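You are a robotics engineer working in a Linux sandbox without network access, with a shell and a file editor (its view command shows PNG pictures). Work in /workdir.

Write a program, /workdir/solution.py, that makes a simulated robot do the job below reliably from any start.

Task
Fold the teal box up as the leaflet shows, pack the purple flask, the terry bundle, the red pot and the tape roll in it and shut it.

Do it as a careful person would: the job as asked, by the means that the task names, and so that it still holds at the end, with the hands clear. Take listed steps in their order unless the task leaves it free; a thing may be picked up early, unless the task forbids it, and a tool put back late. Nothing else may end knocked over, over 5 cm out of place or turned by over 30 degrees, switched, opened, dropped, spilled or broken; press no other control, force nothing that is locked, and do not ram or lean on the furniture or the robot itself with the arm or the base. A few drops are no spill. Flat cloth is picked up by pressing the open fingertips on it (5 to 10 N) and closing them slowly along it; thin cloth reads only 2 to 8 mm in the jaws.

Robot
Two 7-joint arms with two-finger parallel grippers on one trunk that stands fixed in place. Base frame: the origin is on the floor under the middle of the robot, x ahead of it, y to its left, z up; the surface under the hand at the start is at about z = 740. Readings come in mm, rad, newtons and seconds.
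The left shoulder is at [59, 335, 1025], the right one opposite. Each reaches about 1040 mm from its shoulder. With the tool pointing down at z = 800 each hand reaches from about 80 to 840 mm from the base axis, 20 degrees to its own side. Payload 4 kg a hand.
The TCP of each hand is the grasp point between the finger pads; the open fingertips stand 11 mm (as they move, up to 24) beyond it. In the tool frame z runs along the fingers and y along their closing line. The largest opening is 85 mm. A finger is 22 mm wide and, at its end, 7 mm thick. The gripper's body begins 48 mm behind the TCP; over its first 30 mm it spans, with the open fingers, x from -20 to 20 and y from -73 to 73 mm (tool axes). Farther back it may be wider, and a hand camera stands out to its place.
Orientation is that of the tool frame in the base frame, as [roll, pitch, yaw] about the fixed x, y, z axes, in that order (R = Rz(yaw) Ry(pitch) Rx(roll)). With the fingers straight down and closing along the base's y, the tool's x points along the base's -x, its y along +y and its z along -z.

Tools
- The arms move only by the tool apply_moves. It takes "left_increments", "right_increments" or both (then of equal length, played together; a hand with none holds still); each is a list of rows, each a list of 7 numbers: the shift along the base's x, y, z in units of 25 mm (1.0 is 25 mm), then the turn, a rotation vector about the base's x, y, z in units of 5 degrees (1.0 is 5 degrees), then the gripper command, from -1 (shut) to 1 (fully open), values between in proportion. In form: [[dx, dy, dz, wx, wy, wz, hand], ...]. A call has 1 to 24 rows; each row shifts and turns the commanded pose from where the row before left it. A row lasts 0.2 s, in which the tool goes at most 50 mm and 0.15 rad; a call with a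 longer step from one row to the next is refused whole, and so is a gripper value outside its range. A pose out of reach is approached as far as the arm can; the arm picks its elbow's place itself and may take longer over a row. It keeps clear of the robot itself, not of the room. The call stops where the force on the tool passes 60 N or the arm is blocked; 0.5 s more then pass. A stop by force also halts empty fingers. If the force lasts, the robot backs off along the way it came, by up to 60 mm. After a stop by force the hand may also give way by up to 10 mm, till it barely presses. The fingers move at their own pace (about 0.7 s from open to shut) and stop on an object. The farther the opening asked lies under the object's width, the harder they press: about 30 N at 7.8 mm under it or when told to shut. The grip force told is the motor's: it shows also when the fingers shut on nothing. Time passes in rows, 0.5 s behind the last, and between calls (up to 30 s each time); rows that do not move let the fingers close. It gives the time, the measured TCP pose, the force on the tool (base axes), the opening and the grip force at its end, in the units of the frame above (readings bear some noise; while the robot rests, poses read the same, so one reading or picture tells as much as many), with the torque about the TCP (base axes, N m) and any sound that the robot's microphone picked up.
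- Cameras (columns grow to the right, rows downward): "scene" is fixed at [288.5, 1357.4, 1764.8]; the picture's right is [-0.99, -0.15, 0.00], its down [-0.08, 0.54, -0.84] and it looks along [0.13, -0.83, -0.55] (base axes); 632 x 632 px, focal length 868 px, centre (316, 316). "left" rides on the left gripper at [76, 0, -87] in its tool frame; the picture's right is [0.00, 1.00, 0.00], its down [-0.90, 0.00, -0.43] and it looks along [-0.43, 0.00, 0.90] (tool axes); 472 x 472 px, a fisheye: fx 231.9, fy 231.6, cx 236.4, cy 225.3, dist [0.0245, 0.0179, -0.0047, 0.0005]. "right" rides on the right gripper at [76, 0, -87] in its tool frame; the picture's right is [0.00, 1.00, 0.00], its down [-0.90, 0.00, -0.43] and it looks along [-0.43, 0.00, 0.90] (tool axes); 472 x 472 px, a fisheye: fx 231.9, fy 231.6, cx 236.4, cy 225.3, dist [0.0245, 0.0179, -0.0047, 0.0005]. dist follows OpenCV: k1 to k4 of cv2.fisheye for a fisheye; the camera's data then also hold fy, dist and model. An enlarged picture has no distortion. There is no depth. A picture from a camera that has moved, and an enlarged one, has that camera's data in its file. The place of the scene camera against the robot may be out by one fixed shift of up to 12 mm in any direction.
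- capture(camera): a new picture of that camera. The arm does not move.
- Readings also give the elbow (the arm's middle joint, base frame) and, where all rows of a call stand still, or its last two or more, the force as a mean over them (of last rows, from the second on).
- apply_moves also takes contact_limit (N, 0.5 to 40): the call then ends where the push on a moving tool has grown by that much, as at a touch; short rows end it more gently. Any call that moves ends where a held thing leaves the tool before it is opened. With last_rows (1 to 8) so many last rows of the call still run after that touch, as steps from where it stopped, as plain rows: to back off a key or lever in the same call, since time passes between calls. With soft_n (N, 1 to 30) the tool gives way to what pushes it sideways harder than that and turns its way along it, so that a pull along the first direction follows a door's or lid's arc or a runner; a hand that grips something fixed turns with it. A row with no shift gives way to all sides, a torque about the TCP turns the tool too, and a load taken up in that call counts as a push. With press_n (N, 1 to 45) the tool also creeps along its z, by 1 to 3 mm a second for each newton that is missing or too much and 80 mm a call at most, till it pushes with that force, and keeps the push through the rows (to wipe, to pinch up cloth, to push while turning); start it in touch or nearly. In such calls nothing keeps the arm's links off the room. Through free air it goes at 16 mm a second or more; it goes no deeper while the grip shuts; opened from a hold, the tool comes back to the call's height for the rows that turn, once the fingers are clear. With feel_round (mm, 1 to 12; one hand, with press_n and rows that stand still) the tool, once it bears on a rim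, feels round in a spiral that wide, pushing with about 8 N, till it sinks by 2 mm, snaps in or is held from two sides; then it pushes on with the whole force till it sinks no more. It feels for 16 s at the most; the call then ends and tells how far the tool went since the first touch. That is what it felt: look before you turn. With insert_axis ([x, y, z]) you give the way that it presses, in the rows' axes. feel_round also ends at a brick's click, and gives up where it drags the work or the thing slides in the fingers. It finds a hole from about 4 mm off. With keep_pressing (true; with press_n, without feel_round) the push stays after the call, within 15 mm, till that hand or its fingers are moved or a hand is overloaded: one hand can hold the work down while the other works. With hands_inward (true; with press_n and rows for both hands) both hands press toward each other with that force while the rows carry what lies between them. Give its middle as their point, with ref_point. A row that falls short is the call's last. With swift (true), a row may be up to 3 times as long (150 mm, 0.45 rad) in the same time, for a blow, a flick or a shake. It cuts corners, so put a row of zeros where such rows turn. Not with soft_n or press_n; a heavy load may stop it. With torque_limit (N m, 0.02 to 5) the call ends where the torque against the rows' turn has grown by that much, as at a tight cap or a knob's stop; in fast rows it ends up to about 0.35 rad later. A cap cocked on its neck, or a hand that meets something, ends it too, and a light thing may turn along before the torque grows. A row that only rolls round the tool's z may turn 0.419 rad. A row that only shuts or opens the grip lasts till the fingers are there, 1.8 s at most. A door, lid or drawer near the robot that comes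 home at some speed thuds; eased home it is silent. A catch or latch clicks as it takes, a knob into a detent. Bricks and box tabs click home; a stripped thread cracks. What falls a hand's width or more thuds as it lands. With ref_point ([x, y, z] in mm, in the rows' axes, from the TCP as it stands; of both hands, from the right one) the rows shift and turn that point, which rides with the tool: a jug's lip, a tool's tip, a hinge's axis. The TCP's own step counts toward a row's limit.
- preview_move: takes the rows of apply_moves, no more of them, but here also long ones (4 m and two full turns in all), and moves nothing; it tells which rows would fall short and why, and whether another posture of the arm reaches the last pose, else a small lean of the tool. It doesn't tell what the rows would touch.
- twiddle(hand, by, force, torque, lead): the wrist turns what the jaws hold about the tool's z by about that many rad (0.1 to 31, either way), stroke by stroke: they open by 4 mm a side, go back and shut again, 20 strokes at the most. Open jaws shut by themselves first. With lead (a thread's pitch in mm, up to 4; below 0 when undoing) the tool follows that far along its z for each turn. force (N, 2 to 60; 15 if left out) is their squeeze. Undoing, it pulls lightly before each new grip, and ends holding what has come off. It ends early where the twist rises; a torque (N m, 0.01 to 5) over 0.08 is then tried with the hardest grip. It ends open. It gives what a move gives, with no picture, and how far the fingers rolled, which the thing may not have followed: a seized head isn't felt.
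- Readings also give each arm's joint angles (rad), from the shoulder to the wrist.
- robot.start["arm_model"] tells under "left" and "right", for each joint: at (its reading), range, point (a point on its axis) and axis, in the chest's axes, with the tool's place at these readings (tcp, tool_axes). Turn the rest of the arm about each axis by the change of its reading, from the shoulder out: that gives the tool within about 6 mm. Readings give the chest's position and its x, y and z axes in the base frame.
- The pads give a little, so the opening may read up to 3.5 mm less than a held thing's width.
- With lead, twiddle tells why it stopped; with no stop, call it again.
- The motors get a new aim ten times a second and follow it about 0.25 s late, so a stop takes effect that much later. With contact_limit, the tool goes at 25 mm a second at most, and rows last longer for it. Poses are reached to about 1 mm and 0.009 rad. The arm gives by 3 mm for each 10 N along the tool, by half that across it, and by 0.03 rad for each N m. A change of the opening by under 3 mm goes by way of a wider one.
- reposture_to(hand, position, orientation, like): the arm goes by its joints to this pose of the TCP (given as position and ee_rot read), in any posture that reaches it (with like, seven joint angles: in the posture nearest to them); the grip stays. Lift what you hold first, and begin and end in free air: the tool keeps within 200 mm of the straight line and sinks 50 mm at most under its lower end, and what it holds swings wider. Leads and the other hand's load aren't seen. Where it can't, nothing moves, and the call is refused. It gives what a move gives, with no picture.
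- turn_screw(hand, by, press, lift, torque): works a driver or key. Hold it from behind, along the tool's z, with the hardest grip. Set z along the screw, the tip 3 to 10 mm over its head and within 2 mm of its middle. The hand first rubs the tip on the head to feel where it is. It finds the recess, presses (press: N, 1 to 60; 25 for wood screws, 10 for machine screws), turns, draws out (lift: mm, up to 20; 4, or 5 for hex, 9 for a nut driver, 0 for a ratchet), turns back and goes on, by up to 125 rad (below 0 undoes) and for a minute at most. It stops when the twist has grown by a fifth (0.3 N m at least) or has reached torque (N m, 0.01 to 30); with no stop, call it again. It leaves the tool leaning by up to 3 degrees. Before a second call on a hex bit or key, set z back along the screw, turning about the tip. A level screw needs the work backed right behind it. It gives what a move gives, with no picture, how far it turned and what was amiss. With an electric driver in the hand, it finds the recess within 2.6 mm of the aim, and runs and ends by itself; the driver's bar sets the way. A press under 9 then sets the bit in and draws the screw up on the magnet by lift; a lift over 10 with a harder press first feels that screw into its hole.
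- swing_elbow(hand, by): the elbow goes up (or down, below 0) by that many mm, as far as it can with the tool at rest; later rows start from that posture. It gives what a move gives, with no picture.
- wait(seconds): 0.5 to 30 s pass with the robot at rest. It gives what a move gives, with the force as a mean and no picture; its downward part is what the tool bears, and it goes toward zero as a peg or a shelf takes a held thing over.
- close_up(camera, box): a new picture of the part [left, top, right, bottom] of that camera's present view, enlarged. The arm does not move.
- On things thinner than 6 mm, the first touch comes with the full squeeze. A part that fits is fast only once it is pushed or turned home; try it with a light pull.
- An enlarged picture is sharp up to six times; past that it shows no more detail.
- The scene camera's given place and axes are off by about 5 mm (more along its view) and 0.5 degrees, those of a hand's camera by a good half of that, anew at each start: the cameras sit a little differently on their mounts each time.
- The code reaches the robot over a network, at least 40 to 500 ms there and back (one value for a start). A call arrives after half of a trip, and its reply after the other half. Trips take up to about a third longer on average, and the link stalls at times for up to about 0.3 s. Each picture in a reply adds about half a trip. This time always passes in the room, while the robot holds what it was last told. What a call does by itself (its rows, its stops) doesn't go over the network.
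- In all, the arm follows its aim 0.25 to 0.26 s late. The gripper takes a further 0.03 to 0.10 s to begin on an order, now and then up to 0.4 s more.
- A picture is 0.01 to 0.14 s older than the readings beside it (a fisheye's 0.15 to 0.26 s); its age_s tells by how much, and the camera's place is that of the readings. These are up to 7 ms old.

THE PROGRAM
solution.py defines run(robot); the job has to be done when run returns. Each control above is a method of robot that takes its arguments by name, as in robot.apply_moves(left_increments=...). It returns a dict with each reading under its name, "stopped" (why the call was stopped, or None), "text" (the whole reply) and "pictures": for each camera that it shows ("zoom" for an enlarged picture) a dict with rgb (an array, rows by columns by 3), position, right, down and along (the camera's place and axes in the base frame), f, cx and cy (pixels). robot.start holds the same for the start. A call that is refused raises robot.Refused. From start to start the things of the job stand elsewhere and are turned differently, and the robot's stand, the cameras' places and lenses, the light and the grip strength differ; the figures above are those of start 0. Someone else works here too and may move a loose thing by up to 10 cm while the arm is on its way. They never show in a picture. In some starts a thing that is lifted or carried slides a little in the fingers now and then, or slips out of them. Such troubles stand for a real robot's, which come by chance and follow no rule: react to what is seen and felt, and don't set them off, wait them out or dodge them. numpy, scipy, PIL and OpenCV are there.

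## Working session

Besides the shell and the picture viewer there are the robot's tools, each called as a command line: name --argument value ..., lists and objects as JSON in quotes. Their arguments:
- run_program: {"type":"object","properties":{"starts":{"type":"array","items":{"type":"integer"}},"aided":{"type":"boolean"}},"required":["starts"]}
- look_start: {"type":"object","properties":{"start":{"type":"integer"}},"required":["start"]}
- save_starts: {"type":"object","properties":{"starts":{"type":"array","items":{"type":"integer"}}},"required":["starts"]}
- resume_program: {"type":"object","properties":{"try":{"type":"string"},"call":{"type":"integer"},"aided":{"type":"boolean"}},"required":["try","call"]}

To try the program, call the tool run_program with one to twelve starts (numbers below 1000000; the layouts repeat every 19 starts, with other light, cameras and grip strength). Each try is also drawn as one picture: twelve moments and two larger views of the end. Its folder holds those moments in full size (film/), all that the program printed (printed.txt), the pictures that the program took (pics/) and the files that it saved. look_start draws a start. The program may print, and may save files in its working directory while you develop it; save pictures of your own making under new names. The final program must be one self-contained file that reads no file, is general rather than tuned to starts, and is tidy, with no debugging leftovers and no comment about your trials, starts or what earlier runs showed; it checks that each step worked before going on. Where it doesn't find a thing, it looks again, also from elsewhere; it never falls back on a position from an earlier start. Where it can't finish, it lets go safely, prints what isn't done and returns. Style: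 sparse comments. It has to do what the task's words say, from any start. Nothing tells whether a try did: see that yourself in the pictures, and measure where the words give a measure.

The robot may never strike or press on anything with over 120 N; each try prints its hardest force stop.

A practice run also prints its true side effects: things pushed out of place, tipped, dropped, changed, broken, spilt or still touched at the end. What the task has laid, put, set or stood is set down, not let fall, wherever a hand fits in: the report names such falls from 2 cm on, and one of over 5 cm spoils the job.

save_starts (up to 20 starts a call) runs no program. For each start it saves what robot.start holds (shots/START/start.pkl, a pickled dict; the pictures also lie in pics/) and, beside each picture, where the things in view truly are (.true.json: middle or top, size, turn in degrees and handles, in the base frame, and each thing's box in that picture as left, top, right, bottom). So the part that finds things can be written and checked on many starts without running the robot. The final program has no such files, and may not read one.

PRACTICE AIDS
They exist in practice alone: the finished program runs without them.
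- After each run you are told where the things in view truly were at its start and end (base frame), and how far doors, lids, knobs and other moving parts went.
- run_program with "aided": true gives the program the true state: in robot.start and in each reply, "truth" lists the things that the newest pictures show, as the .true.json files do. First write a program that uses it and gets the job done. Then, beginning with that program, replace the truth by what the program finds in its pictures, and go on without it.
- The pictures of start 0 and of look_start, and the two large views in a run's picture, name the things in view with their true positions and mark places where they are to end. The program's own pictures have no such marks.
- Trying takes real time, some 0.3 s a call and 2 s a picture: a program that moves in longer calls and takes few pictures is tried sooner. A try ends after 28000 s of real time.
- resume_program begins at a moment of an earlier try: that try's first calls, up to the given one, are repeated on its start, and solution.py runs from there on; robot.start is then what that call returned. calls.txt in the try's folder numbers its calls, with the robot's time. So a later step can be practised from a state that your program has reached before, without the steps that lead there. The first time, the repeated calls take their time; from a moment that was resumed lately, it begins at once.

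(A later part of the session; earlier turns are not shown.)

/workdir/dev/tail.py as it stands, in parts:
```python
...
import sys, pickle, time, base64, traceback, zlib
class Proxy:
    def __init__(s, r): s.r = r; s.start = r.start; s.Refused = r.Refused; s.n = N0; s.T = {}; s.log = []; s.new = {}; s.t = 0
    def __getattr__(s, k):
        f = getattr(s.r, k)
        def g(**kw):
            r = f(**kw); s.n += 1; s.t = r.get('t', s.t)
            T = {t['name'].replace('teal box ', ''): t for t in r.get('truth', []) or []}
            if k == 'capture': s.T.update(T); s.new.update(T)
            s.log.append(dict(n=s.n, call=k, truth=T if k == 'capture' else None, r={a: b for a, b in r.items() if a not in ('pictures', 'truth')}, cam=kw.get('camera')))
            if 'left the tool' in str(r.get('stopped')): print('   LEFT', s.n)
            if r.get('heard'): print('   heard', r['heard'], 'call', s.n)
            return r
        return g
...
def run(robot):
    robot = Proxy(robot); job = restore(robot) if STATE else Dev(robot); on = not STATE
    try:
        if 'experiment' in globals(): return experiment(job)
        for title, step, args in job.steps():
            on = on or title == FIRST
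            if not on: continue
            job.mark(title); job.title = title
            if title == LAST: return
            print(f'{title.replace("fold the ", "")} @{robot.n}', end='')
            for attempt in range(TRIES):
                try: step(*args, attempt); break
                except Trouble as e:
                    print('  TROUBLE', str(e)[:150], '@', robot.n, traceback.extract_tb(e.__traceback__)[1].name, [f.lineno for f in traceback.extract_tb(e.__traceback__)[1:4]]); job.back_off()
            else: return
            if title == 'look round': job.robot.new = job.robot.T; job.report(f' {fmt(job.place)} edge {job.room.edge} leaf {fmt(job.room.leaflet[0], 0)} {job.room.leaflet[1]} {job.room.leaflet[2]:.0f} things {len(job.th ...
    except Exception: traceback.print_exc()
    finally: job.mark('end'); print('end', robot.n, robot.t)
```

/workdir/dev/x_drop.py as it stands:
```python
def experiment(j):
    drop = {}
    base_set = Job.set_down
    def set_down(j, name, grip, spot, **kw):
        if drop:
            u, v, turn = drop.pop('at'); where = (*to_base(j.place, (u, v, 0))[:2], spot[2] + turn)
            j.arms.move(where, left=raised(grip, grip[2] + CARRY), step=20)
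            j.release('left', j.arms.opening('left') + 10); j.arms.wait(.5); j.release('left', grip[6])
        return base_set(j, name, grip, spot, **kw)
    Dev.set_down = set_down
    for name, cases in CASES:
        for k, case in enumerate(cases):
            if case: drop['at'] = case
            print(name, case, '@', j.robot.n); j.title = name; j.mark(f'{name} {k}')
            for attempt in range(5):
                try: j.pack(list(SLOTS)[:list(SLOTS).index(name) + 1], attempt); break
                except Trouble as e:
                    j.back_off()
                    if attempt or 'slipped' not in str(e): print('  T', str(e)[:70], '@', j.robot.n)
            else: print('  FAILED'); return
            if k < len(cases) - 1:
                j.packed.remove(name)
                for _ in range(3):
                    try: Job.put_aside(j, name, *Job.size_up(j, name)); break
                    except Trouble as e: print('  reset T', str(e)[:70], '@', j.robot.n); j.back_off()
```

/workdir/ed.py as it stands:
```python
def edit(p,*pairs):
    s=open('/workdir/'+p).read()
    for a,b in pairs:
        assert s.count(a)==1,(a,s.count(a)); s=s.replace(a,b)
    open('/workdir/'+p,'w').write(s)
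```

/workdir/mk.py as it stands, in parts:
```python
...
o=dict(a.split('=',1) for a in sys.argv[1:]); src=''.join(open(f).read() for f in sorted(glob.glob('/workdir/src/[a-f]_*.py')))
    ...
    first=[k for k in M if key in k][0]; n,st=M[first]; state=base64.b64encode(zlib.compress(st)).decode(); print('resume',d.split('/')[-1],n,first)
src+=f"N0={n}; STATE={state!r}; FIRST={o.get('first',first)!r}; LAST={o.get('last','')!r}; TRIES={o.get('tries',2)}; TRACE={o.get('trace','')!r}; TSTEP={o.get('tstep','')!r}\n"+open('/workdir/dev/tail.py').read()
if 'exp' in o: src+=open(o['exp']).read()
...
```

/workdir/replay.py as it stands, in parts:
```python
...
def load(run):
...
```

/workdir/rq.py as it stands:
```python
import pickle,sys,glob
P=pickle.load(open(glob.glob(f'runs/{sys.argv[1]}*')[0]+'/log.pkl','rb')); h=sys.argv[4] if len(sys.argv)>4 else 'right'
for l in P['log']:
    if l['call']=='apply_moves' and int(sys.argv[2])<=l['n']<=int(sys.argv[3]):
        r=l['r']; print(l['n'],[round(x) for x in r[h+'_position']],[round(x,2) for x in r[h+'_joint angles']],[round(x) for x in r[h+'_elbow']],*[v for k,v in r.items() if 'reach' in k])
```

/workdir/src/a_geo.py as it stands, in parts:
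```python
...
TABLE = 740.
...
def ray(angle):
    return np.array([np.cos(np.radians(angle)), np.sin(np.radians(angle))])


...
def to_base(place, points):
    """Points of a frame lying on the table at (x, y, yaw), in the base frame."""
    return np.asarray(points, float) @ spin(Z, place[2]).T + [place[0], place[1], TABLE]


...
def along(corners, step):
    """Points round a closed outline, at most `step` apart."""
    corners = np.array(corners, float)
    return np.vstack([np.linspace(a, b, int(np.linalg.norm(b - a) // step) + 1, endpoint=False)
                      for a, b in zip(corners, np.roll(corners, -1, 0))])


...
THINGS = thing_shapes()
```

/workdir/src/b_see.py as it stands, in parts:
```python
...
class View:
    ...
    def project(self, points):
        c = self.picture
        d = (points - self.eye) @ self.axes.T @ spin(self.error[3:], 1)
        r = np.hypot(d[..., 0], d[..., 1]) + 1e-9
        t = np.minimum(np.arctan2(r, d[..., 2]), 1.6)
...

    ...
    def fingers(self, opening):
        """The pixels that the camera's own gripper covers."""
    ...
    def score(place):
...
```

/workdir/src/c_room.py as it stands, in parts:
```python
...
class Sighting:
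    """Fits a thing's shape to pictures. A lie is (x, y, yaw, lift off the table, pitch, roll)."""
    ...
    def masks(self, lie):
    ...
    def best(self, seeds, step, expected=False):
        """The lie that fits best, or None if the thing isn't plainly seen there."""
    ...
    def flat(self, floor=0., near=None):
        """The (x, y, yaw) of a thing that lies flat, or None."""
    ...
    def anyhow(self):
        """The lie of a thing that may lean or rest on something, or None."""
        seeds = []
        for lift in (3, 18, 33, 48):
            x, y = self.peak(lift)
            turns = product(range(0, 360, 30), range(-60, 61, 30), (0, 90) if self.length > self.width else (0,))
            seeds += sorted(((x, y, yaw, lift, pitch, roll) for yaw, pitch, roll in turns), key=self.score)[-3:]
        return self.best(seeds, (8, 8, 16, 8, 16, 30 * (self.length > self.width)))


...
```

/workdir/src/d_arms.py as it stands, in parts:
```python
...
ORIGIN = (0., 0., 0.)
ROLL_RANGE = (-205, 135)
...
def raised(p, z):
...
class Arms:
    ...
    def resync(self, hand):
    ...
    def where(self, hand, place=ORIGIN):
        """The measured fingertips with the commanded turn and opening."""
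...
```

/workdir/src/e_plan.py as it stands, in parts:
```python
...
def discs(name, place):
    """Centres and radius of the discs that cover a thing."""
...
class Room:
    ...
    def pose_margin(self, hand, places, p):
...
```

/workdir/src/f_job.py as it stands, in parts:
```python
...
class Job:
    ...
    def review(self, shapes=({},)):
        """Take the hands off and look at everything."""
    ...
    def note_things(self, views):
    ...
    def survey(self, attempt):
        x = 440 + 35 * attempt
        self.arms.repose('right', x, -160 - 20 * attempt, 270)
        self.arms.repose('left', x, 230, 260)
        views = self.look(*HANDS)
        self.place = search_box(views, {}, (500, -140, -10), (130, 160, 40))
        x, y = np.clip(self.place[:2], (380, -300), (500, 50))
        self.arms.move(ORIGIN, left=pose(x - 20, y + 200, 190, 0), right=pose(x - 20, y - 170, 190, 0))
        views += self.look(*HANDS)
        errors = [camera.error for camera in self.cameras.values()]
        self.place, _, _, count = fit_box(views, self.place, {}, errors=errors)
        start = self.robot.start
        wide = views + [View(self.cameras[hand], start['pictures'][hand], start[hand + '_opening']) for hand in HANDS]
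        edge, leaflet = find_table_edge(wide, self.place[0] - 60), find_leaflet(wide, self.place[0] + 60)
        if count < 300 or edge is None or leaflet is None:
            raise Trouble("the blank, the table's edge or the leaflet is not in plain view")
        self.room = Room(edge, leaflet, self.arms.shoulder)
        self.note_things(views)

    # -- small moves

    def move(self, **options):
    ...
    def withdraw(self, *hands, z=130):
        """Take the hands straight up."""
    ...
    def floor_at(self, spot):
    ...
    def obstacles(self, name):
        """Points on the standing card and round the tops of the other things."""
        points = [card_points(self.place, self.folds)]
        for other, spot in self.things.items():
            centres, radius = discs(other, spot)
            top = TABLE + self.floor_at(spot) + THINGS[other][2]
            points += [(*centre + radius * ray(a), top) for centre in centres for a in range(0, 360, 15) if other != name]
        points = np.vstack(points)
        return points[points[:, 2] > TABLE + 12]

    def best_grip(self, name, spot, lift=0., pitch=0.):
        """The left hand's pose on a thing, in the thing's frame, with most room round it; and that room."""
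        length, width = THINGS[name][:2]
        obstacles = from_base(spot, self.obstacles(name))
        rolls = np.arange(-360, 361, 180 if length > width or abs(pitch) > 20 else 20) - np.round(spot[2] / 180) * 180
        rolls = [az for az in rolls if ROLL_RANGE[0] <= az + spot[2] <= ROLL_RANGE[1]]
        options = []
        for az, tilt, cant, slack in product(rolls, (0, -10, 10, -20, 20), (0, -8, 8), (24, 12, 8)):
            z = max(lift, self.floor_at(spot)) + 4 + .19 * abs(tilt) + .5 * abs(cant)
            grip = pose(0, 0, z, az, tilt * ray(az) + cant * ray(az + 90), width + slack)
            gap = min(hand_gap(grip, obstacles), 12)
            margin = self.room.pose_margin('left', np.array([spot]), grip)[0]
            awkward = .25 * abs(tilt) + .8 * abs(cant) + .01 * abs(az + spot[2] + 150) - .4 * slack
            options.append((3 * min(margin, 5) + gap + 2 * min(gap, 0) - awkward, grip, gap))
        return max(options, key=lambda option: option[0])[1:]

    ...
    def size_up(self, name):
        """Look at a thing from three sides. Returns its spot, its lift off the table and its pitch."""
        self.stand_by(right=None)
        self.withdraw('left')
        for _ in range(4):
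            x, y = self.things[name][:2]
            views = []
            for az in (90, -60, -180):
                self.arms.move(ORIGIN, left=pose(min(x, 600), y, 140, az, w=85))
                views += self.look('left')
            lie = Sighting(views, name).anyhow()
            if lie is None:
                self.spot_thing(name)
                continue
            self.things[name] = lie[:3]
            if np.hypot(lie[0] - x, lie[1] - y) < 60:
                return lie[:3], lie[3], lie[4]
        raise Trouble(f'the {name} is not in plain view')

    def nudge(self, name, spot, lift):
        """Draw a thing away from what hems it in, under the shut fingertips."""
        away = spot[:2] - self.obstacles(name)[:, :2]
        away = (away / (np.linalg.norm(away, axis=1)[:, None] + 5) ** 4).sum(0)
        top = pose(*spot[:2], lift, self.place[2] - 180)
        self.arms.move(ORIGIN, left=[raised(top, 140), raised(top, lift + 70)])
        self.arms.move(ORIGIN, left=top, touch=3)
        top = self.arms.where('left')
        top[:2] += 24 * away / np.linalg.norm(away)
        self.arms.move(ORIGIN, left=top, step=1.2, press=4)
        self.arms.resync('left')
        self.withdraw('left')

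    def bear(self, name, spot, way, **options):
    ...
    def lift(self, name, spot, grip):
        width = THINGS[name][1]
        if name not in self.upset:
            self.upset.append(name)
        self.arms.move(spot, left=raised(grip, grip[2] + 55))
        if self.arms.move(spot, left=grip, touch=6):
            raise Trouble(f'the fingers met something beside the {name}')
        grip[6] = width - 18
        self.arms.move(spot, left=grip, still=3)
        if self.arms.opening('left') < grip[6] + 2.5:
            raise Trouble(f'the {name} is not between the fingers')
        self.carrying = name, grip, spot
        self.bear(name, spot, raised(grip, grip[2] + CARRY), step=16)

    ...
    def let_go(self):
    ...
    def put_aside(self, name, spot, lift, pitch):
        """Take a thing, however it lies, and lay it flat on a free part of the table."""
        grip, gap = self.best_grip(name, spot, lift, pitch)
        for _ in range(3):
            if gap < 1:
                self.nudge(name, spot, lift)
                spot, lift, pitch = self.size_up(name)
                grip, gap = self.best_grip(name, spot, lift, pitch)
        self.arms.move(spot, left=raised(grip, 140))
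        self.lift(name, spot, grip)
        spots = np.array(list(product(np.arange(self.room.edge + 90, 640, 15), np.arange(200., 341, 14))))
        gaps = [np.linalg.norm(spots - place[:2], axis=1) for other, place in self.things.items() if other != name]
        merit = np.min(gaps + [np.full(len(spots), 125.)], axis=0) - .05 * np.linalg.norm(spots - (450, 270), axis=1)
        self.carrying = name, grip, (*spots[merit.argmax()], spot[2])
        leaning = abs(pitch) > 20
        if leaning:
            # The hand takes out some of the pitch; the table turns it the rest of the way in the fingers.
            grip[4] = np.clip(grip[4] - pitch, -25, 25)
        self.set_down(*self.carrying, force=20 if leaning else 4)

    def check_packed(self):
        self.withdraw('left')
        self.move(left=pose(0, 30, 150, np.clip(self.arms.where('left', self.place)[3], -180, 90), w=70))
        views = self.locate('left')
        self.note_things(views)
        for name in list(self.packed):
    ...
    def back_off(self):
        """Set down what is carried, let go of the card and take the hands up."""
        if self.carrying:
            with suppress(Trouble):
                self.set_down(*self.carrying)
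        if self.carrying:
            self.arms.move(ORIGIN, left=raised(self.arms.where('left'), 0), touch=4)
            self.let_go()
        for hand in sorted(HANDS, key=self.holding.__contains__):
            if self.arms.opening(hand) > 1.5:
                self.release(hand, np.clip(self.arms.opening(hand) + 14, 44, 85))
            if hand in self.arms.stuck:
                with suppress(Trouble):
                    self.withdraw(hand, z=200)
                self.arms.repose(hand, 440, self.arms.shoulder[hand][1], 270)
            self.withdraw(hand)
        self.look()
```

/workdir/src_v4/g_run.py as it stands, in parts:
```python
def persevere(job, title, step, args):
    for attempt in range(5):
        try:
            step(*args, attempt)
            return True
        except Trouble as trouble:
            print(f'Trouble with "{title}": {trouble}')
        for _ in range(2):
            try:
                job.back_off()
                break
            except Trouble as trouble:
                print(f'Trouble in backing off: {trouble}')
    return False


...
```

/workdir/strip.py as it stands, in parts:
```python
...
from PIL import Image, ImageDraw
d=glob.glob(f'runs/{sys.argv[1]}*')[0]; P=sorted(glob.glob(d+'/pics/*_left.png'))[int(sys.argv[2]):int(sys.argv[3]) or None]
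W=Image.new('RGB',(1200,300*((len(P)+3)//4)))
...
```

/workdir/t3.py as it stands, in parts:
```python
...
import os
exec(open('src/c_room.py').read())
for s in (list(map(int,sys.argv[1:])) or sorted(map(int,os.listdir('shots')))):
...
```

```bash
cd /workdir; grep -v "^ *File\|^    \|Traceback\|^$" runs/057_start14/printed.txt | cut -c1-140; python3 rq.py 057_start14 882 888 left | cut -c1-260
```

```text
purple flask (-30, 105, 20) @ 250
   @273 w+=85 w-=85
   size pur [-18 141 13] tilt 0 est pitch 1 err [2 -8 0] yaw 0 gap 10
   aside purple flask @ 284
   @313 back=28
purple flask (-34, 55, 40) @ 334
   @354 ERR[0.1 -1.4 -0.2] tilt0
   size pur [-44 54 42] tilt 55 est pitch -26 err [5 -4 -4] yaw 0 gap 2
   aside purple flask @ 365
purple flask (-34, 60, 0) @ 418
   size pur [-37 38 21] tilt 90 est pitch -1 err [-4 -8 -2] yaw 0 gap 1
   aside purple flask @ 449
terry bundle (34, -39, 0) @ 478
   size ter [35 -37 17] tilt 0 est pitch 2 err [0 -1 0] yaw -1 gap 8
   aside terry bundle @ 509
terry bundle (20, 45, 50) @ 559
   size ter [18 42 36] tilt 38 est pitch 20 err [0 0 1] yaw 0 gap -5
   aside terry bundle @ 590
   nudge @ 590
   size ter [25 41 17] tilt 0 est pitch 0 err [-1 -1 1] yaw 1 gap -10
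   nudge @ 605
   size ter [27 35 17] tilt 0 est pitch 6 err [0 -2 2] yaw 1 gap -9
   nudge @ 620
   size ter [28 29 17] tilt 0 est pitch -6 err [-0 -1 2] yaw 1 gap -9
  T the fingers met something beside the terry bundle @ 641
   @645 ERR[0.7 -1.7 -0.3] tilt0
   size ter [19 44 17] tilt 0 est pitch -2 err [0 0 0] yaw 1 gap 2
   aside terry bundle @ 655
terry bundle (-10, 10, 30) @ 705
   size ter [18 29 21] tilt 90 est pitch 0 err [0 0 -1] yaw -1 gap 0
   aside terry bundle @ 736
   nudge @ 736
   size ter [23 23 21] tilt 90 est pitch 0 err [0 0 -0] yaw 0 gap 3
red pot (-24, -56, 0) @ 780
   size red [-24 -54 15] tilt 0 est pitch 1 err [0 -1 2]  gap -9
   aside red pot @ 811
   nudge @ 811
   size red [-43 -64 15] tilt 0 est pitch 55 err [0 0 6]  gap -10
   nudge @ 826
   size red [-62 -55 15] tilt 0 est pitch -59 err [1 -1 8]  gap -6
   nudge @ 841
   size red [-83 -58 15] tilt 0 est pitch 38 err [0 -1 6]  gap -12
  T the red pot has slipped out of the fingers @ 864
   @868 lid=-2
   size red [-38 -40 24] tilt 86 est pitch -94 err [-1 0 0]  gap 9
   aside red pot @ 879
<run_path>.Trouble: left hand out of reach, approached as far as the arm can
During handling of the above exception, another exception occurred:
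<run_path>.Trouble: left hand out of reach, approached as far as the arm can
end 891 1835.8
882 [359, -147, 780] [0.51, 1.02, -0.87, 1.52, 0.89, 0.88, 1.48] [374, 164, 1248]
883 [359, -147, 784] [0.5, 1.02, -0.87, 1.52, 0.88, 0.89, 1.49] [374, 164, 1251]
884 [361, -147, 857] [0.47, 0.93, -0.97, 1.46, 0.8, 1.04, 1.55] [364, 186, 1282]
885 [408, 273, 855] [-0.52, 0.38, -0.76, 2.51, 2.07, 0.24, 0.93] [189, 412, 1420]
886 [411, 273, 824] [-0.77, 1.08, -1.5, 2.53, 1.83, 1.11, 1.2] [315, 595, 1231]
887 [411, 273, 824] [-0.77, 1.08, -1.5, 2.53, 1.83, 1.11, 1.2] [315, 595, 1231] row 1 (row 1: joint 4 at its end (1 is at the shoulder); short by 31.0 mm and 0.0 rad)
888 [407, 272, 854] [-0.84, 0.99, -1.6, 2.51, 1.68, 1.06, 1.28] [284, 598, 1260]
```

View /workdir/runs/057_start14/film.png

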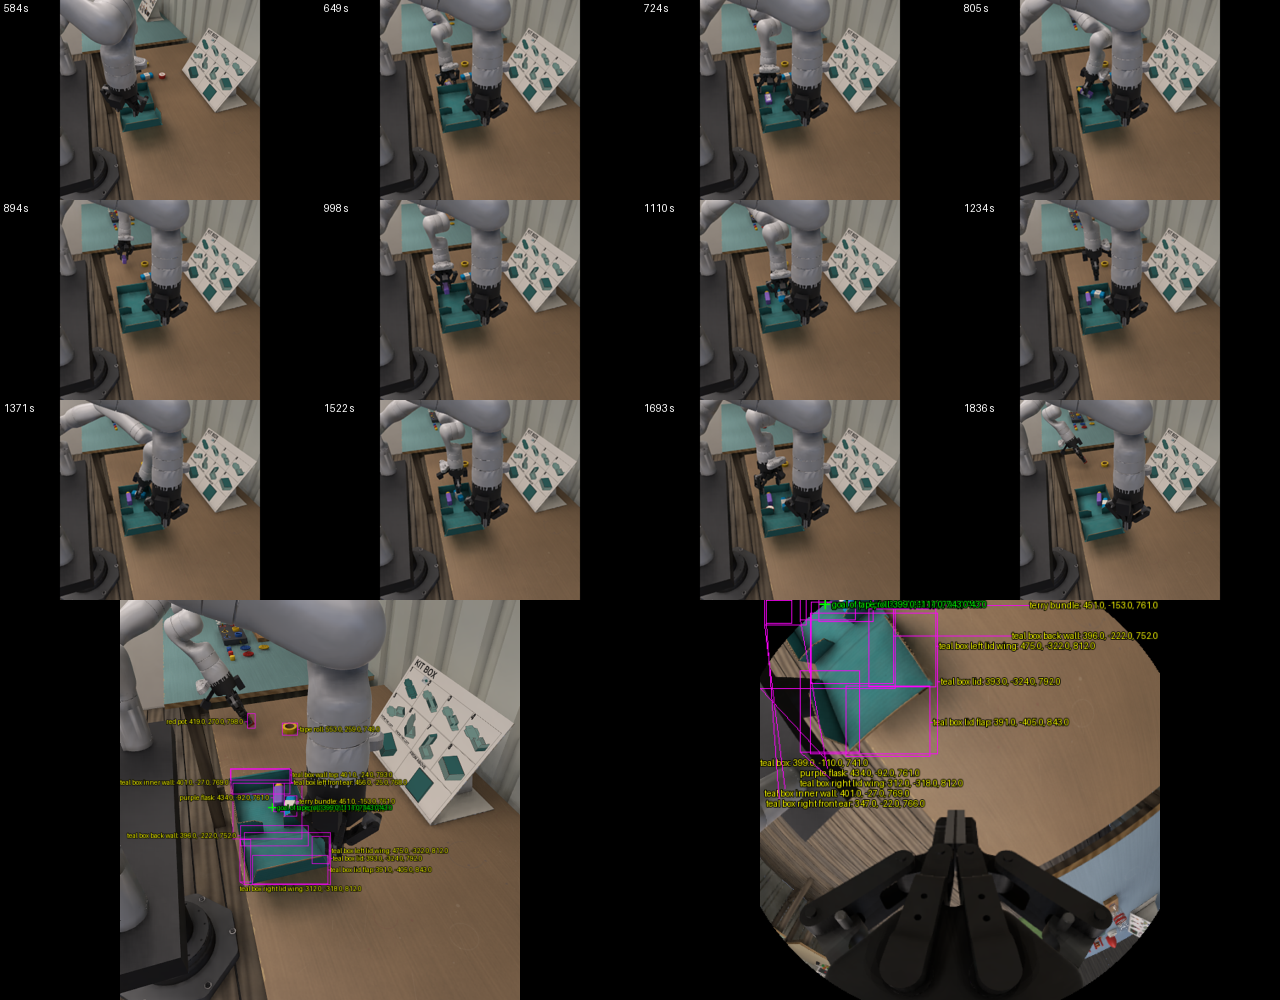

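```bash
cd /workdir && cat replay.py
```

```text
import pickle,json,glob,os,sys,time
exec(''.join(open(f).read() for f in sorted(glob.glob('/workdir/src/[a-f]_*.py'))))
def load(run):
    d=glob.glob(f'/workdir/runs/{run}*')[0]; P=pickle.load(open(d+'/log.pkl','rb')); st=pickle.loads(P['marks']['end'][1]); cams={}
    for h,c in st['cameras'].items(): cams[h]=Camera.__new__(Camera); cams[h].__dict__=c
    w={h:85 for h in HANDS}
    for l in P['log']:
        w={h:l['r'].get(h+'_opening',w[h]) for h in HANDS}; l['w']=w.get(l['cam'])
    caps=[l for l in P['log'] if l['call']=='capture']; fs=[f for f in sorted(glob.glob(d+'/pics/*.png')) if not os.path.basename(f).startswith('000')]
    fs=fs[-len(caps):]
    for l,f in zip(caps,fs):
        assert l['cam'] in f,(l['cam'],f)
        def view(f=f,l=l):
            p={k:(np.array(v) if isinstance(v,list) else v) for k,v in json.load(open(f[:-4]+'.json')).items()}; p['rgb']=cv2.imread(f)[...,::-1].copy(); return View(cams[l['cam']],p,l['w'])
        l['view']=view; l['file']=f
    return caps
def overlay(v,frames,k=2):
    im=cv2.resize(v.picture['rgb'][...,::-1].copy(),None,fx=k,fy=k,interpolation=cv2.INTER_CUBIC)
    for o in v.faces(frames)[1]: cv2.polylines(im,[np.int32(((o+.5)*k-.5)*16)],True,(0,255,255),1,cv2.LINE_AA,4)
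    for f in v.edges(frames,3):
        for p in f[2]: cv2.circle(im,tuple(np.int32(((p+.5)*k-.5)*16)),24,(0,0,255),-1,cv2.LINE_AA,4)
    return im
```

```bash
cd /workdir && cat > t16.py <<'E'
from replay import *
C=load(sys.argv[1]); txt=open(glob.glob(f'runs/{sys.argv[1]}*')[0]+'/printed.txt').read()
names=[{n[:3]:n for n in THINGS}[x] for x in re.findall(r'size (\w+)',txt)]
trip=[]; i=0
while i<len(C)-2:
    if all(c['cam']=='left' and c['w']>80 for c in C[i:i+3]) and C[i+2]['n']-C[i]['n']<=8: trip.append(C[i:i+3]); i+=3
    else: i+=1
ims=[]
for k,T in enumerate(trip):
    name=T[0]['state']['step']; V=[c['view']() for c in T]; t=next((c['truth'][name] for c in T if name in c['truth']),None)
    if not t: continue
    S=Sighting(V,name); t0=time.time(); a=S.anyhow(); dt=time.time()-t0; f=S.flat(3)
    st=T[0]['state']
    print(k,name[:3],'tilt',t['tilt'],'z',t['centre'][2]-740,'free',None if a is None else (a[3:].round().tolist(),round(S.score(a))),'flat',None if f is None else round(S.score((*f,3,0,0))),f'{dt:.1f}s')
    if str(k) in sys.argv[2:]:
        row=[]
        for v,m,vote in zip(V,S.masks(a),S.votes):
            im=v.picture['rgb'][...,::-1].copy(); c=np.int32(v.project(np.array(t['centre']))); sl=np.s_[c[1]-50:c[1]+50,c[0]-50:c[0]+50]
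            big=cv2.resize(im[sl],None,fx=2,fy=2); cs=cv2.findContours(cv2.resize(m[sl],None,fx=2,fy=2),cv2.RETR_LIST,cv2.CHAIN_APPROX_NONE)[0]; cv2.drawContours(big,cs,-1,(0,255,255))
            row+= [big, cv2.resize(np.repeat(np.uint8(vote[sl]*127+128)[...,None],3,2),None,fx=2,fy=2)]
        ims.append(np.hstack(row))
if ims: cv2.imwrite('/tmp/o.png',np.vstack(ims))
E
python3 t16.py 057 2 7 16 17 18
```

```text
0 pur tilt 0 z 13.0 free ([0.0, 1.0, -6.0], 5277) flat 5178 1.2s
1 pur tilt 0 z 16.0 free ([3.0, 0.0, 0.0], 4917) flat 4917 0.9s
2 pur tilt 55 z 42.0 free ([25.0, -26.0, 124.0], 6714) flat 4421 1.0s
3 pur tilt 90 z 21.0 free ([7.0, -2.0, 90.0], 5605) flat 4192 0.9s
4 pur tilt 90 z 21.0 free ([6.0, -1.0, 88.0], 5507) flat 4313 0.9s
5 ter tilt 0 z 17.0 free ([3.0, 2.0, -8.0], 5360) flat 5359 0.9s
6 ter tilt 0 z 17.0 free ([2.0, -2.0, 0.0], 5491) flat 5496 0.9s
7 ter tilt 38 z 36.0 free ([23.0, 20.0, 32.0], 6779) flat 5073 1.1s
8 ter tilt 0 z 17.0 free ([4.0, 0.0, -4.0], 5453) flat 5452 0.9s
9 ter tilt 0 z 17.0 free ([6.0, 6.0, 4.0], 5498) flat 5515 0.9s
10 ter tilt 0 z 17.0 free ([6.0, -6.0, 0.0], 5479) flat 5511 0.9s
11 ter tilt 0 z 17.0 free ([3.0, -2.0, 2.0], 5529) flat 5525 0.8s
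12 ter tilt 0 z 17.0 free ([3.0, 2.0, -2.0], 5408) flat 5399 0.8s
13 ter tilt 90 z 21.0 free ([6.0, 0.0, 90.0], 4753) flat 3778 0.9s
14 ter tilt 90 z 21.0 free ([6.0, 0.0, 90.0], 4646) flat 3665 0.9s
15 red tilt 0 z 15.0 free ([5.0, 1.0, 0.0], 1997) flat 1972 0.7s
16 red tilt 0 z 15.0 free ([9.0, 55.0, 0.0], 1806) flat 1851 0.7s
17 red tilt 0 z 15.0 free ([11.0, -59.0, 0.0], 1655) flat 1582 0.6s
18 red tilt 0 z 15.0 free ([9.0, 38.0, 0.0], 1711) flat 1685 0.7s
19 red tilt 86 z 24.0 free ([12.0, -94.0, 0.0], 3208) flat 2205 0.5s
```

View /tmp/o.png

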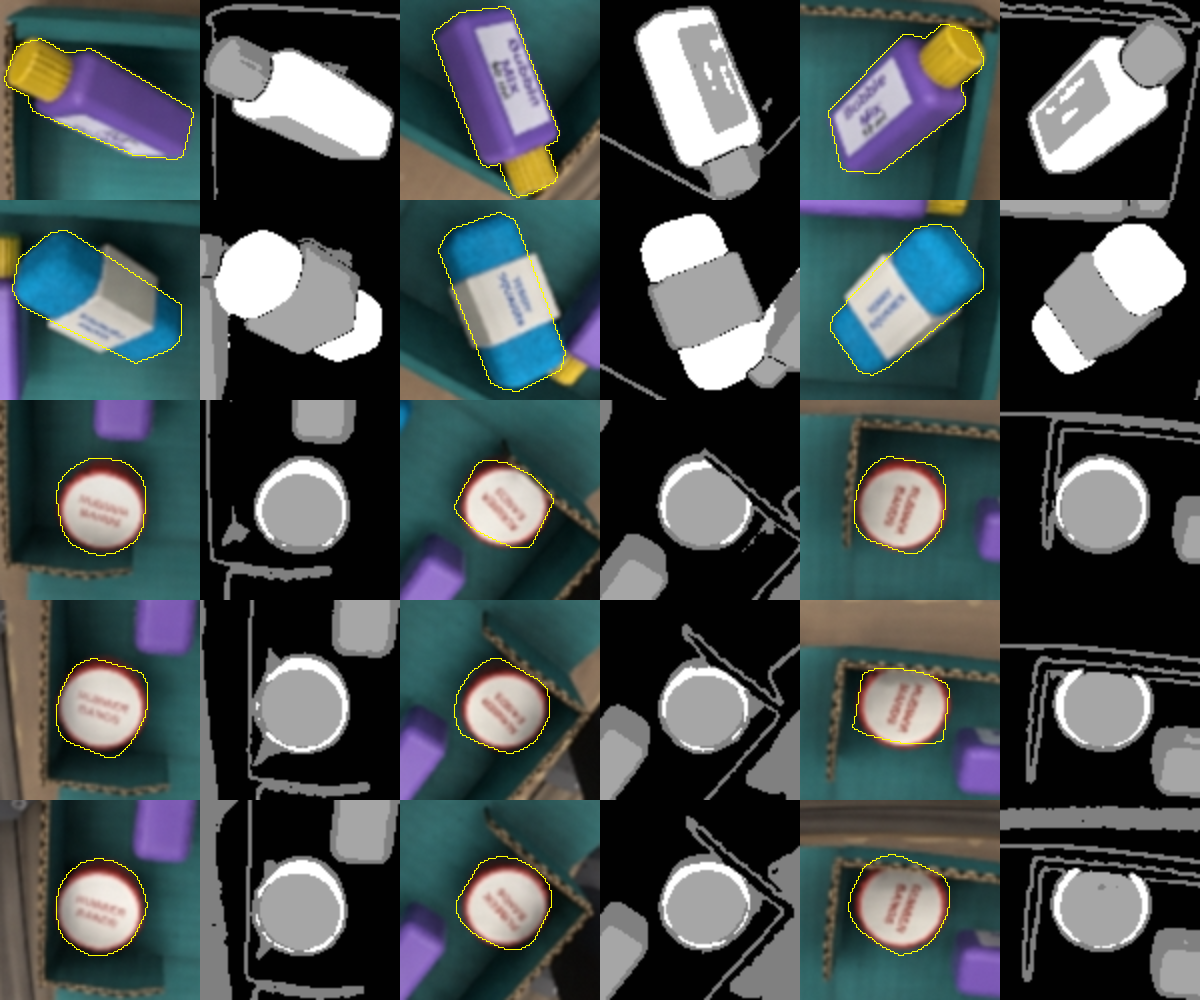

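```bash
cd /workdir && python3 - <<'E'
from ed import edit
edit('src/c_room.py',("""        return self.best(seeds, (8, 8, 16, 8, 16, 30 * (self.length > self.width)))
""","""        lie = self.best(seeds, (8, 8, 16, 8, 16, 30 * (self.length > self.width)))
        # A wall that hides part of a flat thing can make it seem to lean.
        spot = None if lie is None else self.flat(2, lie)
        if spot is not None and self.score((*spot, 2, 0, 0)) > .9 * self.score(lie):
            return np.r_[spot, 2, 0, 0]
        return lie
"""))
edit('src/f_job.py',
("""            centres, radius = discs(other, spot)
            top = TABLE + self.floor_at(spot) + THINGS[other][2]
            points += [(*centre + radius * ray(a), top) for centre in centres for a in range(0, 360, 15) if other != name]
""","""            if other != name:
                corners = np.vstack(THINGS[other][3])
                outline = along(cv2.convexHull(np.float32(corners[:, :2]))[:, 0], 6)
                points.append(to_base(spot, np.insert(outline, 2, corners[:, 2].max(), axis=1)))
"""),
("""        rolls = np.arange(-360, 361, 180 if length > width or abs(pitch) > 20 else 20) - np.round(spot[2] / 180) * 180
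        rolls = [az for az in rolls if ROLL_RANGE[0] <= az + spot[2] <= ROLL_RANGE[1]]
""","""        if length > width or abs(pitch) > 20:
            rolls = np.arange(-360, 361, 180) - np.round(spot[2] / 180) * 180
        else:
            rolls = np.arange(-270, 180, 15) + self.place[2] - spot[2]
        rolls = [az for az in rolls if ROLL_RANGE[0] <= az + spot[2] <= ROLL_RANGE[1]]
"""),
("""            lie = Sighting(views, name).anyhow()
""","""            self.note_things(views)
            lie = Sighting(views, name).anyhow()
"""),
("""        away = spot[:2] - self.obstacles(name)[:, :2]
        away = (away / (np.linalg.norm(away, axis=1)[:, None] + 5) ** 4).sum(0)
""","""        obstacles = self.obstacles(name)[:, :2]
        goal = max((spot[:2] + 18 * ray(a) for a in range(0, 360, 20)),
                   key=lambda goal: np.linalg.norm(obstacles - goal, axis=1).min())
"""),
("""        top = self.arms.where('left')
        top[:2] += 24 * away / np.linalg.norm(away)
        self.arms.move(ORIGIN, left=top, step=1.2, press=4)
        self.arms.resync('left')
        self.withdraw('left')
""","""        self.arms.move(ORIGIN, left=np.r_[goal, self.arms.where('left')[2:]], step=1.2, press=4)
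        self.arms.resync('left')
        self.review()
"""),
("""        for _ in range(3):
            if gap < 1:
""","""        for _ in range(2):
            if gap < -3:
"""),
("""        spots = np.array(list(product(np.arange(self.room.edge + 90, 640, 15), np.arange(200., 341, 14))))
        gaps = [np.linalg.norm(spots - place[:2], axis=1) for other, place in self.things.items() if other != name]
        merit = np.min(gaps + [np.full(len(spots), 125.)], axis=0) - .05 * np.linalg.norm(spots - (450, 270), axis=1)
        self.carrying = name, grip, (*spots[merit.argmax()], spot[2])
        leaning = abs(pitch) > 20
        if leaning:
            # The hand takes out some of the pitch; the table turns it the rest of the way in the fingers.
            grip[4] = np.clip(grip[4] - pitch, -25, 25)
        self.set_down(*self.carrying, force=20 if leaning else 4)
""","""        leaning = abs(pitch) > 20
        if leaning:
            # The hand takes out some of the pitch; the table turns the thing the rest of the way in the fingers.
            grip[4] = np.clip(grip[4] - pitch, -25, 25)
        spots = np.array(list(product(np.arange(self.room.edge + 90, 640, 15), np.arange(200., 341, 14), spot[2:])))
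        gaps = [np.hypot(*(spots - place).T[:2]) for other, place in self.things.items() if other != name]
        merit = np.min(gaps + [np.full(len(spots), 125.)], axis=0) - .05 * np.hypot(*(spots[:, :2] - (450, 270)).T)
        merit += 3 * np.minimum(self.room.pose_margin('left', spots, grip), 15)
        self.carrying = name, grip, spots[merit.argmax()]
        self.set_down(*self.carrying, force=20 if leaning else 4)
"""),
("""            self.arms.move(ORIGIN, left=raised(self.arms.where('left'), 0), touch=4)
            self.let_go()
""","""            with suppress(Trouble):
                self.arms.move(ORIGIN, left=raised(self.arms.where('left'), 0), touch=4)
            self.let_go()
"""),
("left=grip, touch=6):","left=grip, touch=8):"))
E
cat > /tmp/c1.py <<'E'
CASES = [('purple flask', [(-34, 16, 0)]), ('terry bundle', [(10, 60, -30)]), ('red pot', [(-24, -56, 0), (0, 80, 0), (-30, 10, 0), (-25, -25, 0), (-50, 72, 0)]), ('tape roll', [(27, 40, 0), (20, 95, 0), (20, 70, 0), (30, 5, 0), (0, 85, 0), (50, 60, 0)])]
E
cat /tmp/c1.py dev/x_drop.py > /tmp/x.py; python3 mk.py from='051_start14:purple' exp=/tmp/x.py
```

```text
resume 051_start14 250 pack the purple flask
```

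resume_program --try "051_start14" --call 250 --aided true

```text
start 14: the program ran to its end; ended at 2695 s after 1141 calls; force stops 0; side effects: kit tape was dropped, not set down; tape roll was let fall 6 cm into its place; picture: runs/058_start14/film.png
truly, at the start (base frame, mm): teal box middle [516.0, -210.0, 741.0], turned 162.0 degrees; purple flask middle [435.0, 125.0, 753.0], turned 70.0 degrees; teal box inside top [515.0, -212.0, 743.0], turned 162.0 degrees; terry bundle middle [527.0, 107.0, 754.0], turned 5.0 degrees; red pot middle [620.0, 85.0, 752.0], turned -69.0 degrees; tape roll middle [553.0, 259.0, 749.0], turned 80.0 degrees; teal box front wall middle [550.0, -101.0, 741.0], turned to -0.0 degrees (shut 90.0, open 0.0); teal box wall top middle [559.0, -73.0, 741.0], turned to -0.0 degrees (shut 90.0, open 0.0); teal box right side middle [411.0, -177.0, 741.0], turned to 0.0 degrees (shut 90.0, open 0.0); teal box right front ear middle [446.0, -68.0, 741.0], turned to -0.0 degrees (shut 90.0, open 0.0); teal box left side middle [620.0, -243.0, 741.0], turned to 0.0 degrees (shut 90.0, open 0.0); teal box inner wall middle [568.0, -46.0, 741.0], turned to -0.0 degrees (shut 90.0, open 0.0); teal box left front ear middle [655.0, -134.0, 741.0], turned to -0.0 degrees (shut 90.0, open 0.0); teal box back wall middle [481.0, -320.0, 741.0], turned to -0.0 degrees (shut 90.0, open 0.0); teal box right back ear middle [377.0, -286.0, 741.0], turned to 0.0 degrees (shut 90.0, open 0.0); teal box left back ear middle [586.0, -352.0, 741.0], turned to 0.0 degrees (shut 90.0, open 0.0)
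truly, at the end (base frame, mm): teal box middle [426.0, -73.0, 741.0], turned 173.0 degrees; purple flask middle [393.0, -46.0, 756.0], turned 84.0 degrees; teal box inside top [426.0, -75.0, 743.0], turned 173.0 degrees; terry bundle middle [459.0, -120.0, 761.0], turned 83.0 degrees; red pot middle [394.0, -128.0, 755.0], turned 168.0 degrees; tape roll middle [482.0, -27.0, 752.0], turned -145.0 degrees; teal box wall top middle [437.0, 12.0, 793.0], turned to 79.4 degrees (shut 90.0, open 0.0); teal box left front ear middle [492.0, 4.0, 768.0], turned to 89.8 degrees (shut 90.0, open 0.0); teal box inner wall middle [437.0, 8.0, 769.0], turned to 99.7 degrees (shut 90.0, open 0.0); teal box left side middle [510.0, -84.0, 767.0], turned to 88.6 degrees (shut 90.0, open 0.0); teal box front wall middle [438.0, 15.0, 767.0], turned to 89.6 degrees (shut 90.0, open 0.0); teal box right front ear middle [382.0, 19.0, 768.0], turned to 89.8 degrees (shut 90.0, open 0.0); teal box left back ear middle [471.0, -166.0, 768.0], turned to 89.3 degrees (shut 90.0, open 0.0); teal box right side middle [342.0, -63.0, 767.0], turned to 88.6 degrees (shut 90.0, open 0.0); teal box right back ear middle [359.0, -152.0, 768.0], turned to 88.8 degrees (shut 90.0, open 0.0); teal box lid flap middle [388.0, -365.0, 847.0], turned to 59.0 degrees (shut 90.0, open 0.0)
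truly, parts that move: teal box front wall turns from 90 (shut) to 0 (open) degrees: -0 at the start, -0 to 89.7 on the way, 89.6 at the end; teal box wall top turns from 90 (shut) to 0 (open) degrees: -0 at the start, -0 to 79.6 on the way, 79.4 at the end; teal box right side turns from 90 (shut) to 0 (open) degrees: 0 at the start, 0 to 88.8 on the way, 88.6 at the end; teal box right front ear turns from 90 (shut) to 0 (open) degrees: -0 at the start, -0 to 89.9 on the way, 89.8 at the end; teal box left side turns from 90 (shut) to 0 (open) degrees: 0 at the start, 0 to 88.8 on the way, 88.6 at the end; teal box inner wall turns from 90 (shut) to 0 (open) degrees: -0 at the start, -0 to 100.8 on the way, 99.7 at the end; teal box left front ear turns from 90 (shut) to 0 (open) degrees: -0 at the start, -0 to 89.8 on the way, 89.8 at the end; teal box back wall turns from 90 (shut) to 0 (open) degrees: -0 at the start, -0 to 28.4 on the way, 24.1 at the end
ed pot has slipped out of the fingers @ 562
red pot (-30, 10, 0) @ 586
   size red [9 16 24] tilt 86 est pitch -92 err [0 -1 2]  gap -1
   aside red pot @ 617
   LEFT 639
  T the red pot has slipped out of the fingers @ 643
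   size red [-5 178 12] tilt 180 est pitch 0 err [-0 0 2]  gap 12
red pot (-25, -25, 0) @ 698
   size red [-19 -60 15] tilt 0 est pitch 0 err [-0 -1 -1]  gap 1
   aside red pot @ 729
   @742 e--=89
   @758 back=23
red pot (-50, 72, 0) @ 779
   size red [-57 5 41] tilt 180 est pitch -5 err [0 0 0]  gap 12
   aside red pot @ 810
   in pur[-45 27 16] ter[37 -39 21]
  T the purple flask is not in its place @ 825
   @829 ERR[0.2 -1.4 -0.1] tilt0
   size pur [-45 28 16] tilt 0 est pitch 0 err [1 -9 -1] yaw -1 gap 8
   aside purple flask @ 840
tape roll (27, 40, 0) @ 887
   @907 ERR[-0.1 -1.7 0.1] tilt0
   size tap [27 41 12] tilt 0 est pitch 0 err [0 0 -0]  gap 1
   aside tape roll @ 918
   in pur[-36 23 16] ter[38 -38 21] red[-24 -57 15] tap[27 40 12]
tape roll (20, 95, 0) @ 968
   size tap [20 168 9] tilt 180 est pitch 0 err [0 0 2]  gap 12
   in pur[-36 23 16] ter[38 -38 21] red[-24 -57 15] tap[28 41 12]
tape roll (20, 70, 0) @ 1039
   size tap [18 23 12] tilt 0 est pitch 0 err [0 0 -0]  gap 3
   aside tape roll @ 1070
   in pur[-36 23 16] ter[39 -41 21] red[-24 -57 15] tap[28 39 12]
tape roll (30, 5, 0) @ 1120
   size tap [8 54 12] tilt 180 est pitch 31 err [0 -1 8]  gap -9
   aside tape roll @ 1151
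   nudge @ 1151
   size tap [16 44 12] tilt 180 est pitch 0 err [-1 0 -0]  gap 0
   in pur[-36 24 16] ter[38 -42 21] red[-25 -57 15] tap[27 42 12]
tape roll (0, 85, 0) @ 1220
   @1240 ERR[-0.1 -1.4 0.1] tilt0
   size tap [6 177 9] tilt 0 est pitch 0 err [0 -1 2]  gap 12
   in pur[-36 24 16] ter[38 -42 21] red[-25 -57 15] tap[29 39 12]
tape roll (50, 60, 0) @ 1291
   size tap [50 58 27] tilt 44 est pitch -46 err [-1 -1 4]  gap 0
   aside tape roll @ 1322
  T the fingers met something beside the tape roll @ 1328
   size tap [51 56 12] tilt 0 est pitch 0 err [1 -0 -0]  gap -3
   aside tape roll @ 1343
  T the fingers met something beside the tape roll @ 1349
   @1353 ERR[-2.1 -0.9 0.1] tilt0
   size tap [52 55 12] tilt 0 est pitch 0 err [1 -0 -0]  gap -2
   aside tape roll @ 1364
  T the fingers met something beside the tape roll @ 1370
   @1374 w-=85 ERR[-1.7 -1.5 0.3] tilt0
   size tap [52 56 12] tilt 0 est pitch 0 err [0 -1 -0]  gap -2
   aside tape roll @ 1385
  T the fingers met something beside the tape roll @ 1391
  FAILED
end 1391 2694.9
```

```bash
cd /workdir; grep -v "^ *File\|^    \|Traceback\|^$" runs/058_start14/printed.txt | cut -c1-140
```

```text
purple flask (-34, 16, 0) @ 250
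   @273 w+=85
   size pur [-31 25 16] tilt 0 est pitch 0 err [-2 -9 -1] yaw 0 gap 12
   aside purple flask @ 284
   @297 back=28
terry bundle (10, 60, -30) @ 313
   size ter [14 55 45] tilt 48 est pitch -138 err [-1 1 2] yaw -5 gap -1
   aside terry bundle @ 344
  T the fingers met something beside the terry bundle @ 350
   size ter [28 50 21] tilt 90 est pitch -2 err [0 -0 0] yaw 0 gap 3
   aside terry bundle @ 365
   LEFT 371
  T the terry bundle has slipped out of the fingers @ 375
   size ter [12 217 18] tilt 90 est pitch 2 err [-0 -1 0] yaw 1 gap 12
red pot (-24, -56, 0) @ 412
   LEFT 421
   size red [158 65 12] tilt 180 est pitch 0 err [0 -1 2]  gap 12
red pot (0, 80, 0) @ 484
   size red [2 39 15] tilt 0 est pitch 0 err [-0 0 -1]  gap 2
   aside red pot @ 515
  reset T the red pot has slipped out of the fingers @ 562
red pot (-30, 10, 0) @ 586
   size red [9 16 24] tilt 86 est pitch -92 err [0 -1 2]  gap -1
   aside red pot @ 617
   LEFT 639
  T the red pot has slipped out of the fingers @ 643
   size red [-5 178 12] tilt 180 est pitch 0 err [-0 0 2]  gap 12
red pot (-25, -25, 0) @ 698
   size red [-19 -60 15] tilt 0 est pitch 0 err [-0 -1 -1]  gap 1
   aside red pot @ 729
   @742 e--=89
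   @758 back=23
red pot (-50, 72, 0) @ 779
   size red [-57 5 41] tilt 180 est pitch -5 err [0 0 0]  gap 12
   aside red pot @ 810
   in pur[-45 27 16] ter[37 -39 21]
  T the purple flask is not in its place @ 825
   @829 ERR[0.2 -1.4 -0.1] tilt0
   size pur [-45 28 16] tilt 0 est pitch 0 err [1 -9 -1] yaw -1 gap 8
   aside purple flask @ 840
tape roll (27, 40, 0) @ 887
   @907 ERR[-0.1 -1.7 0.1] tilt0
   size tap [27 41 12] tilt 0 est pitch 0 err [0 0 -0]  gap 1
   aside tape roll @ 918
   in pur[-36 23 16] ter[38 -38 21] red[-24 -57 15] tap[27 40 12]
tape roll (20, 95, 0) @ 968
   size tap [20 168 9] tilt 180 est pitch 0 err [0 0 2]  gap 12
   in pur[-36 23 16] ter[38 -38 21] red[-24 -57 15] tap[28 41 12]
tape roll (20, 70, 0) @ 1039
   size tap [18 23 12] tilt 0 est pitch 0 err [0 0 -0]  gap 3
   aside tape roll @ 1070
   in pur[-36 23 16] ter[39 -41 21] red[-24 -57 15] tap[28 39 12]
tape roll (30, 5, 0) @ 1120
   size tap [8 54 12] tilt 180 est pitch 31 err [0 -1 8]  gap -9
   aside tape roll @ 1151
   nudge @ 1151
   size tap [16 44 12] tilt 180 est pitch 0 err [-1 0 -0]  gap 0
   in pur[-36 24 16] ter[38 -42 21] red[-25 -57 15] tap[27 42 12]
tape roll (0, 85, 0) @ 1220
   @1240 ERR[-0.1 -1.4 0.1] tilt0
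   size tap [6 177 9] tilt 0 est pitch 0 err [0 -1 2]  gap 12
   in pur[-36 24 16] ter[38 -42 21] red[-25 -57 15] tap[29 39 12]
tape roll (50, 60, 0) @ 1291
   size tap [50 58 27] tilt 44 est pitch -46 err [-1 -1 4]  gap 0
   aside tape roll @ 1322
  T the fingers met something beside the tape roll @ 1328
   size tap [51 56 12] tilt 0 est pitch 0 err [1 -0 -0]  gap -3
   aside tape roll @ 1343
  T the fingers met something beside the tape roll @ 1349
   @1353 ERR[-2.1 -0.9 0.1] tilt0
   size tap [52 55 12] tilt 0 est pitch 0 err [1 -0 -0]  gap -2
   aside tape roll @ 1364
  T the fingers met something beside the tape roll @ 1370
   @1374 w-=85 ERR[-1.7 -1.5 0.3] tilt0
   size tap [52 56 12] tilt 0 est pitch 0 err [0 -1 -0]  gap -2
   aside tape roll @ 1385
  T the fingers met something beside the tape roll @ 1391
  FAILED
end 1391 2694.9
```

```bash
cd /workdir && python3 - <<'E'
from ed import edit
edit('src/f_job.py',("            if gap < -3:\n","            if gap < 0:\n"))
edit('src/g_run.py',("    for attempt in range(5):\n","    for attempt in (0, 1, 2, 3, 4, 4, 4, 4):\n"))
edit('dev/tail.py',("class Proxy:","""import builtins
def print(*a, end='\\n'):
    t = ' '.join(map(str, a)); open('dev.txt', 'a').write(t + end)
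    if not QUIET: builtins.print(t, end=end)
    elif any(k in t for k in ('TROUBLE', 'aside', 'nudge', '   in ', 'size', 'end ')): builtins.print(t)
class Proxy:"""),("except Trouble as e:\n                    print('  TROUBLE', str(e)[:150]","except Trouble as e:\n                    print('  TROUBLE', title, str(e)[:150]"),("step(*args, attempt); break","step(*args, min(attempt, 4)); break"))
edit('mk.py',("N0={n};","N0={n}; QUIET={o.get('quiet',1)};"))
E
python3 mk.py tries=5
```

```text
(no output)
```

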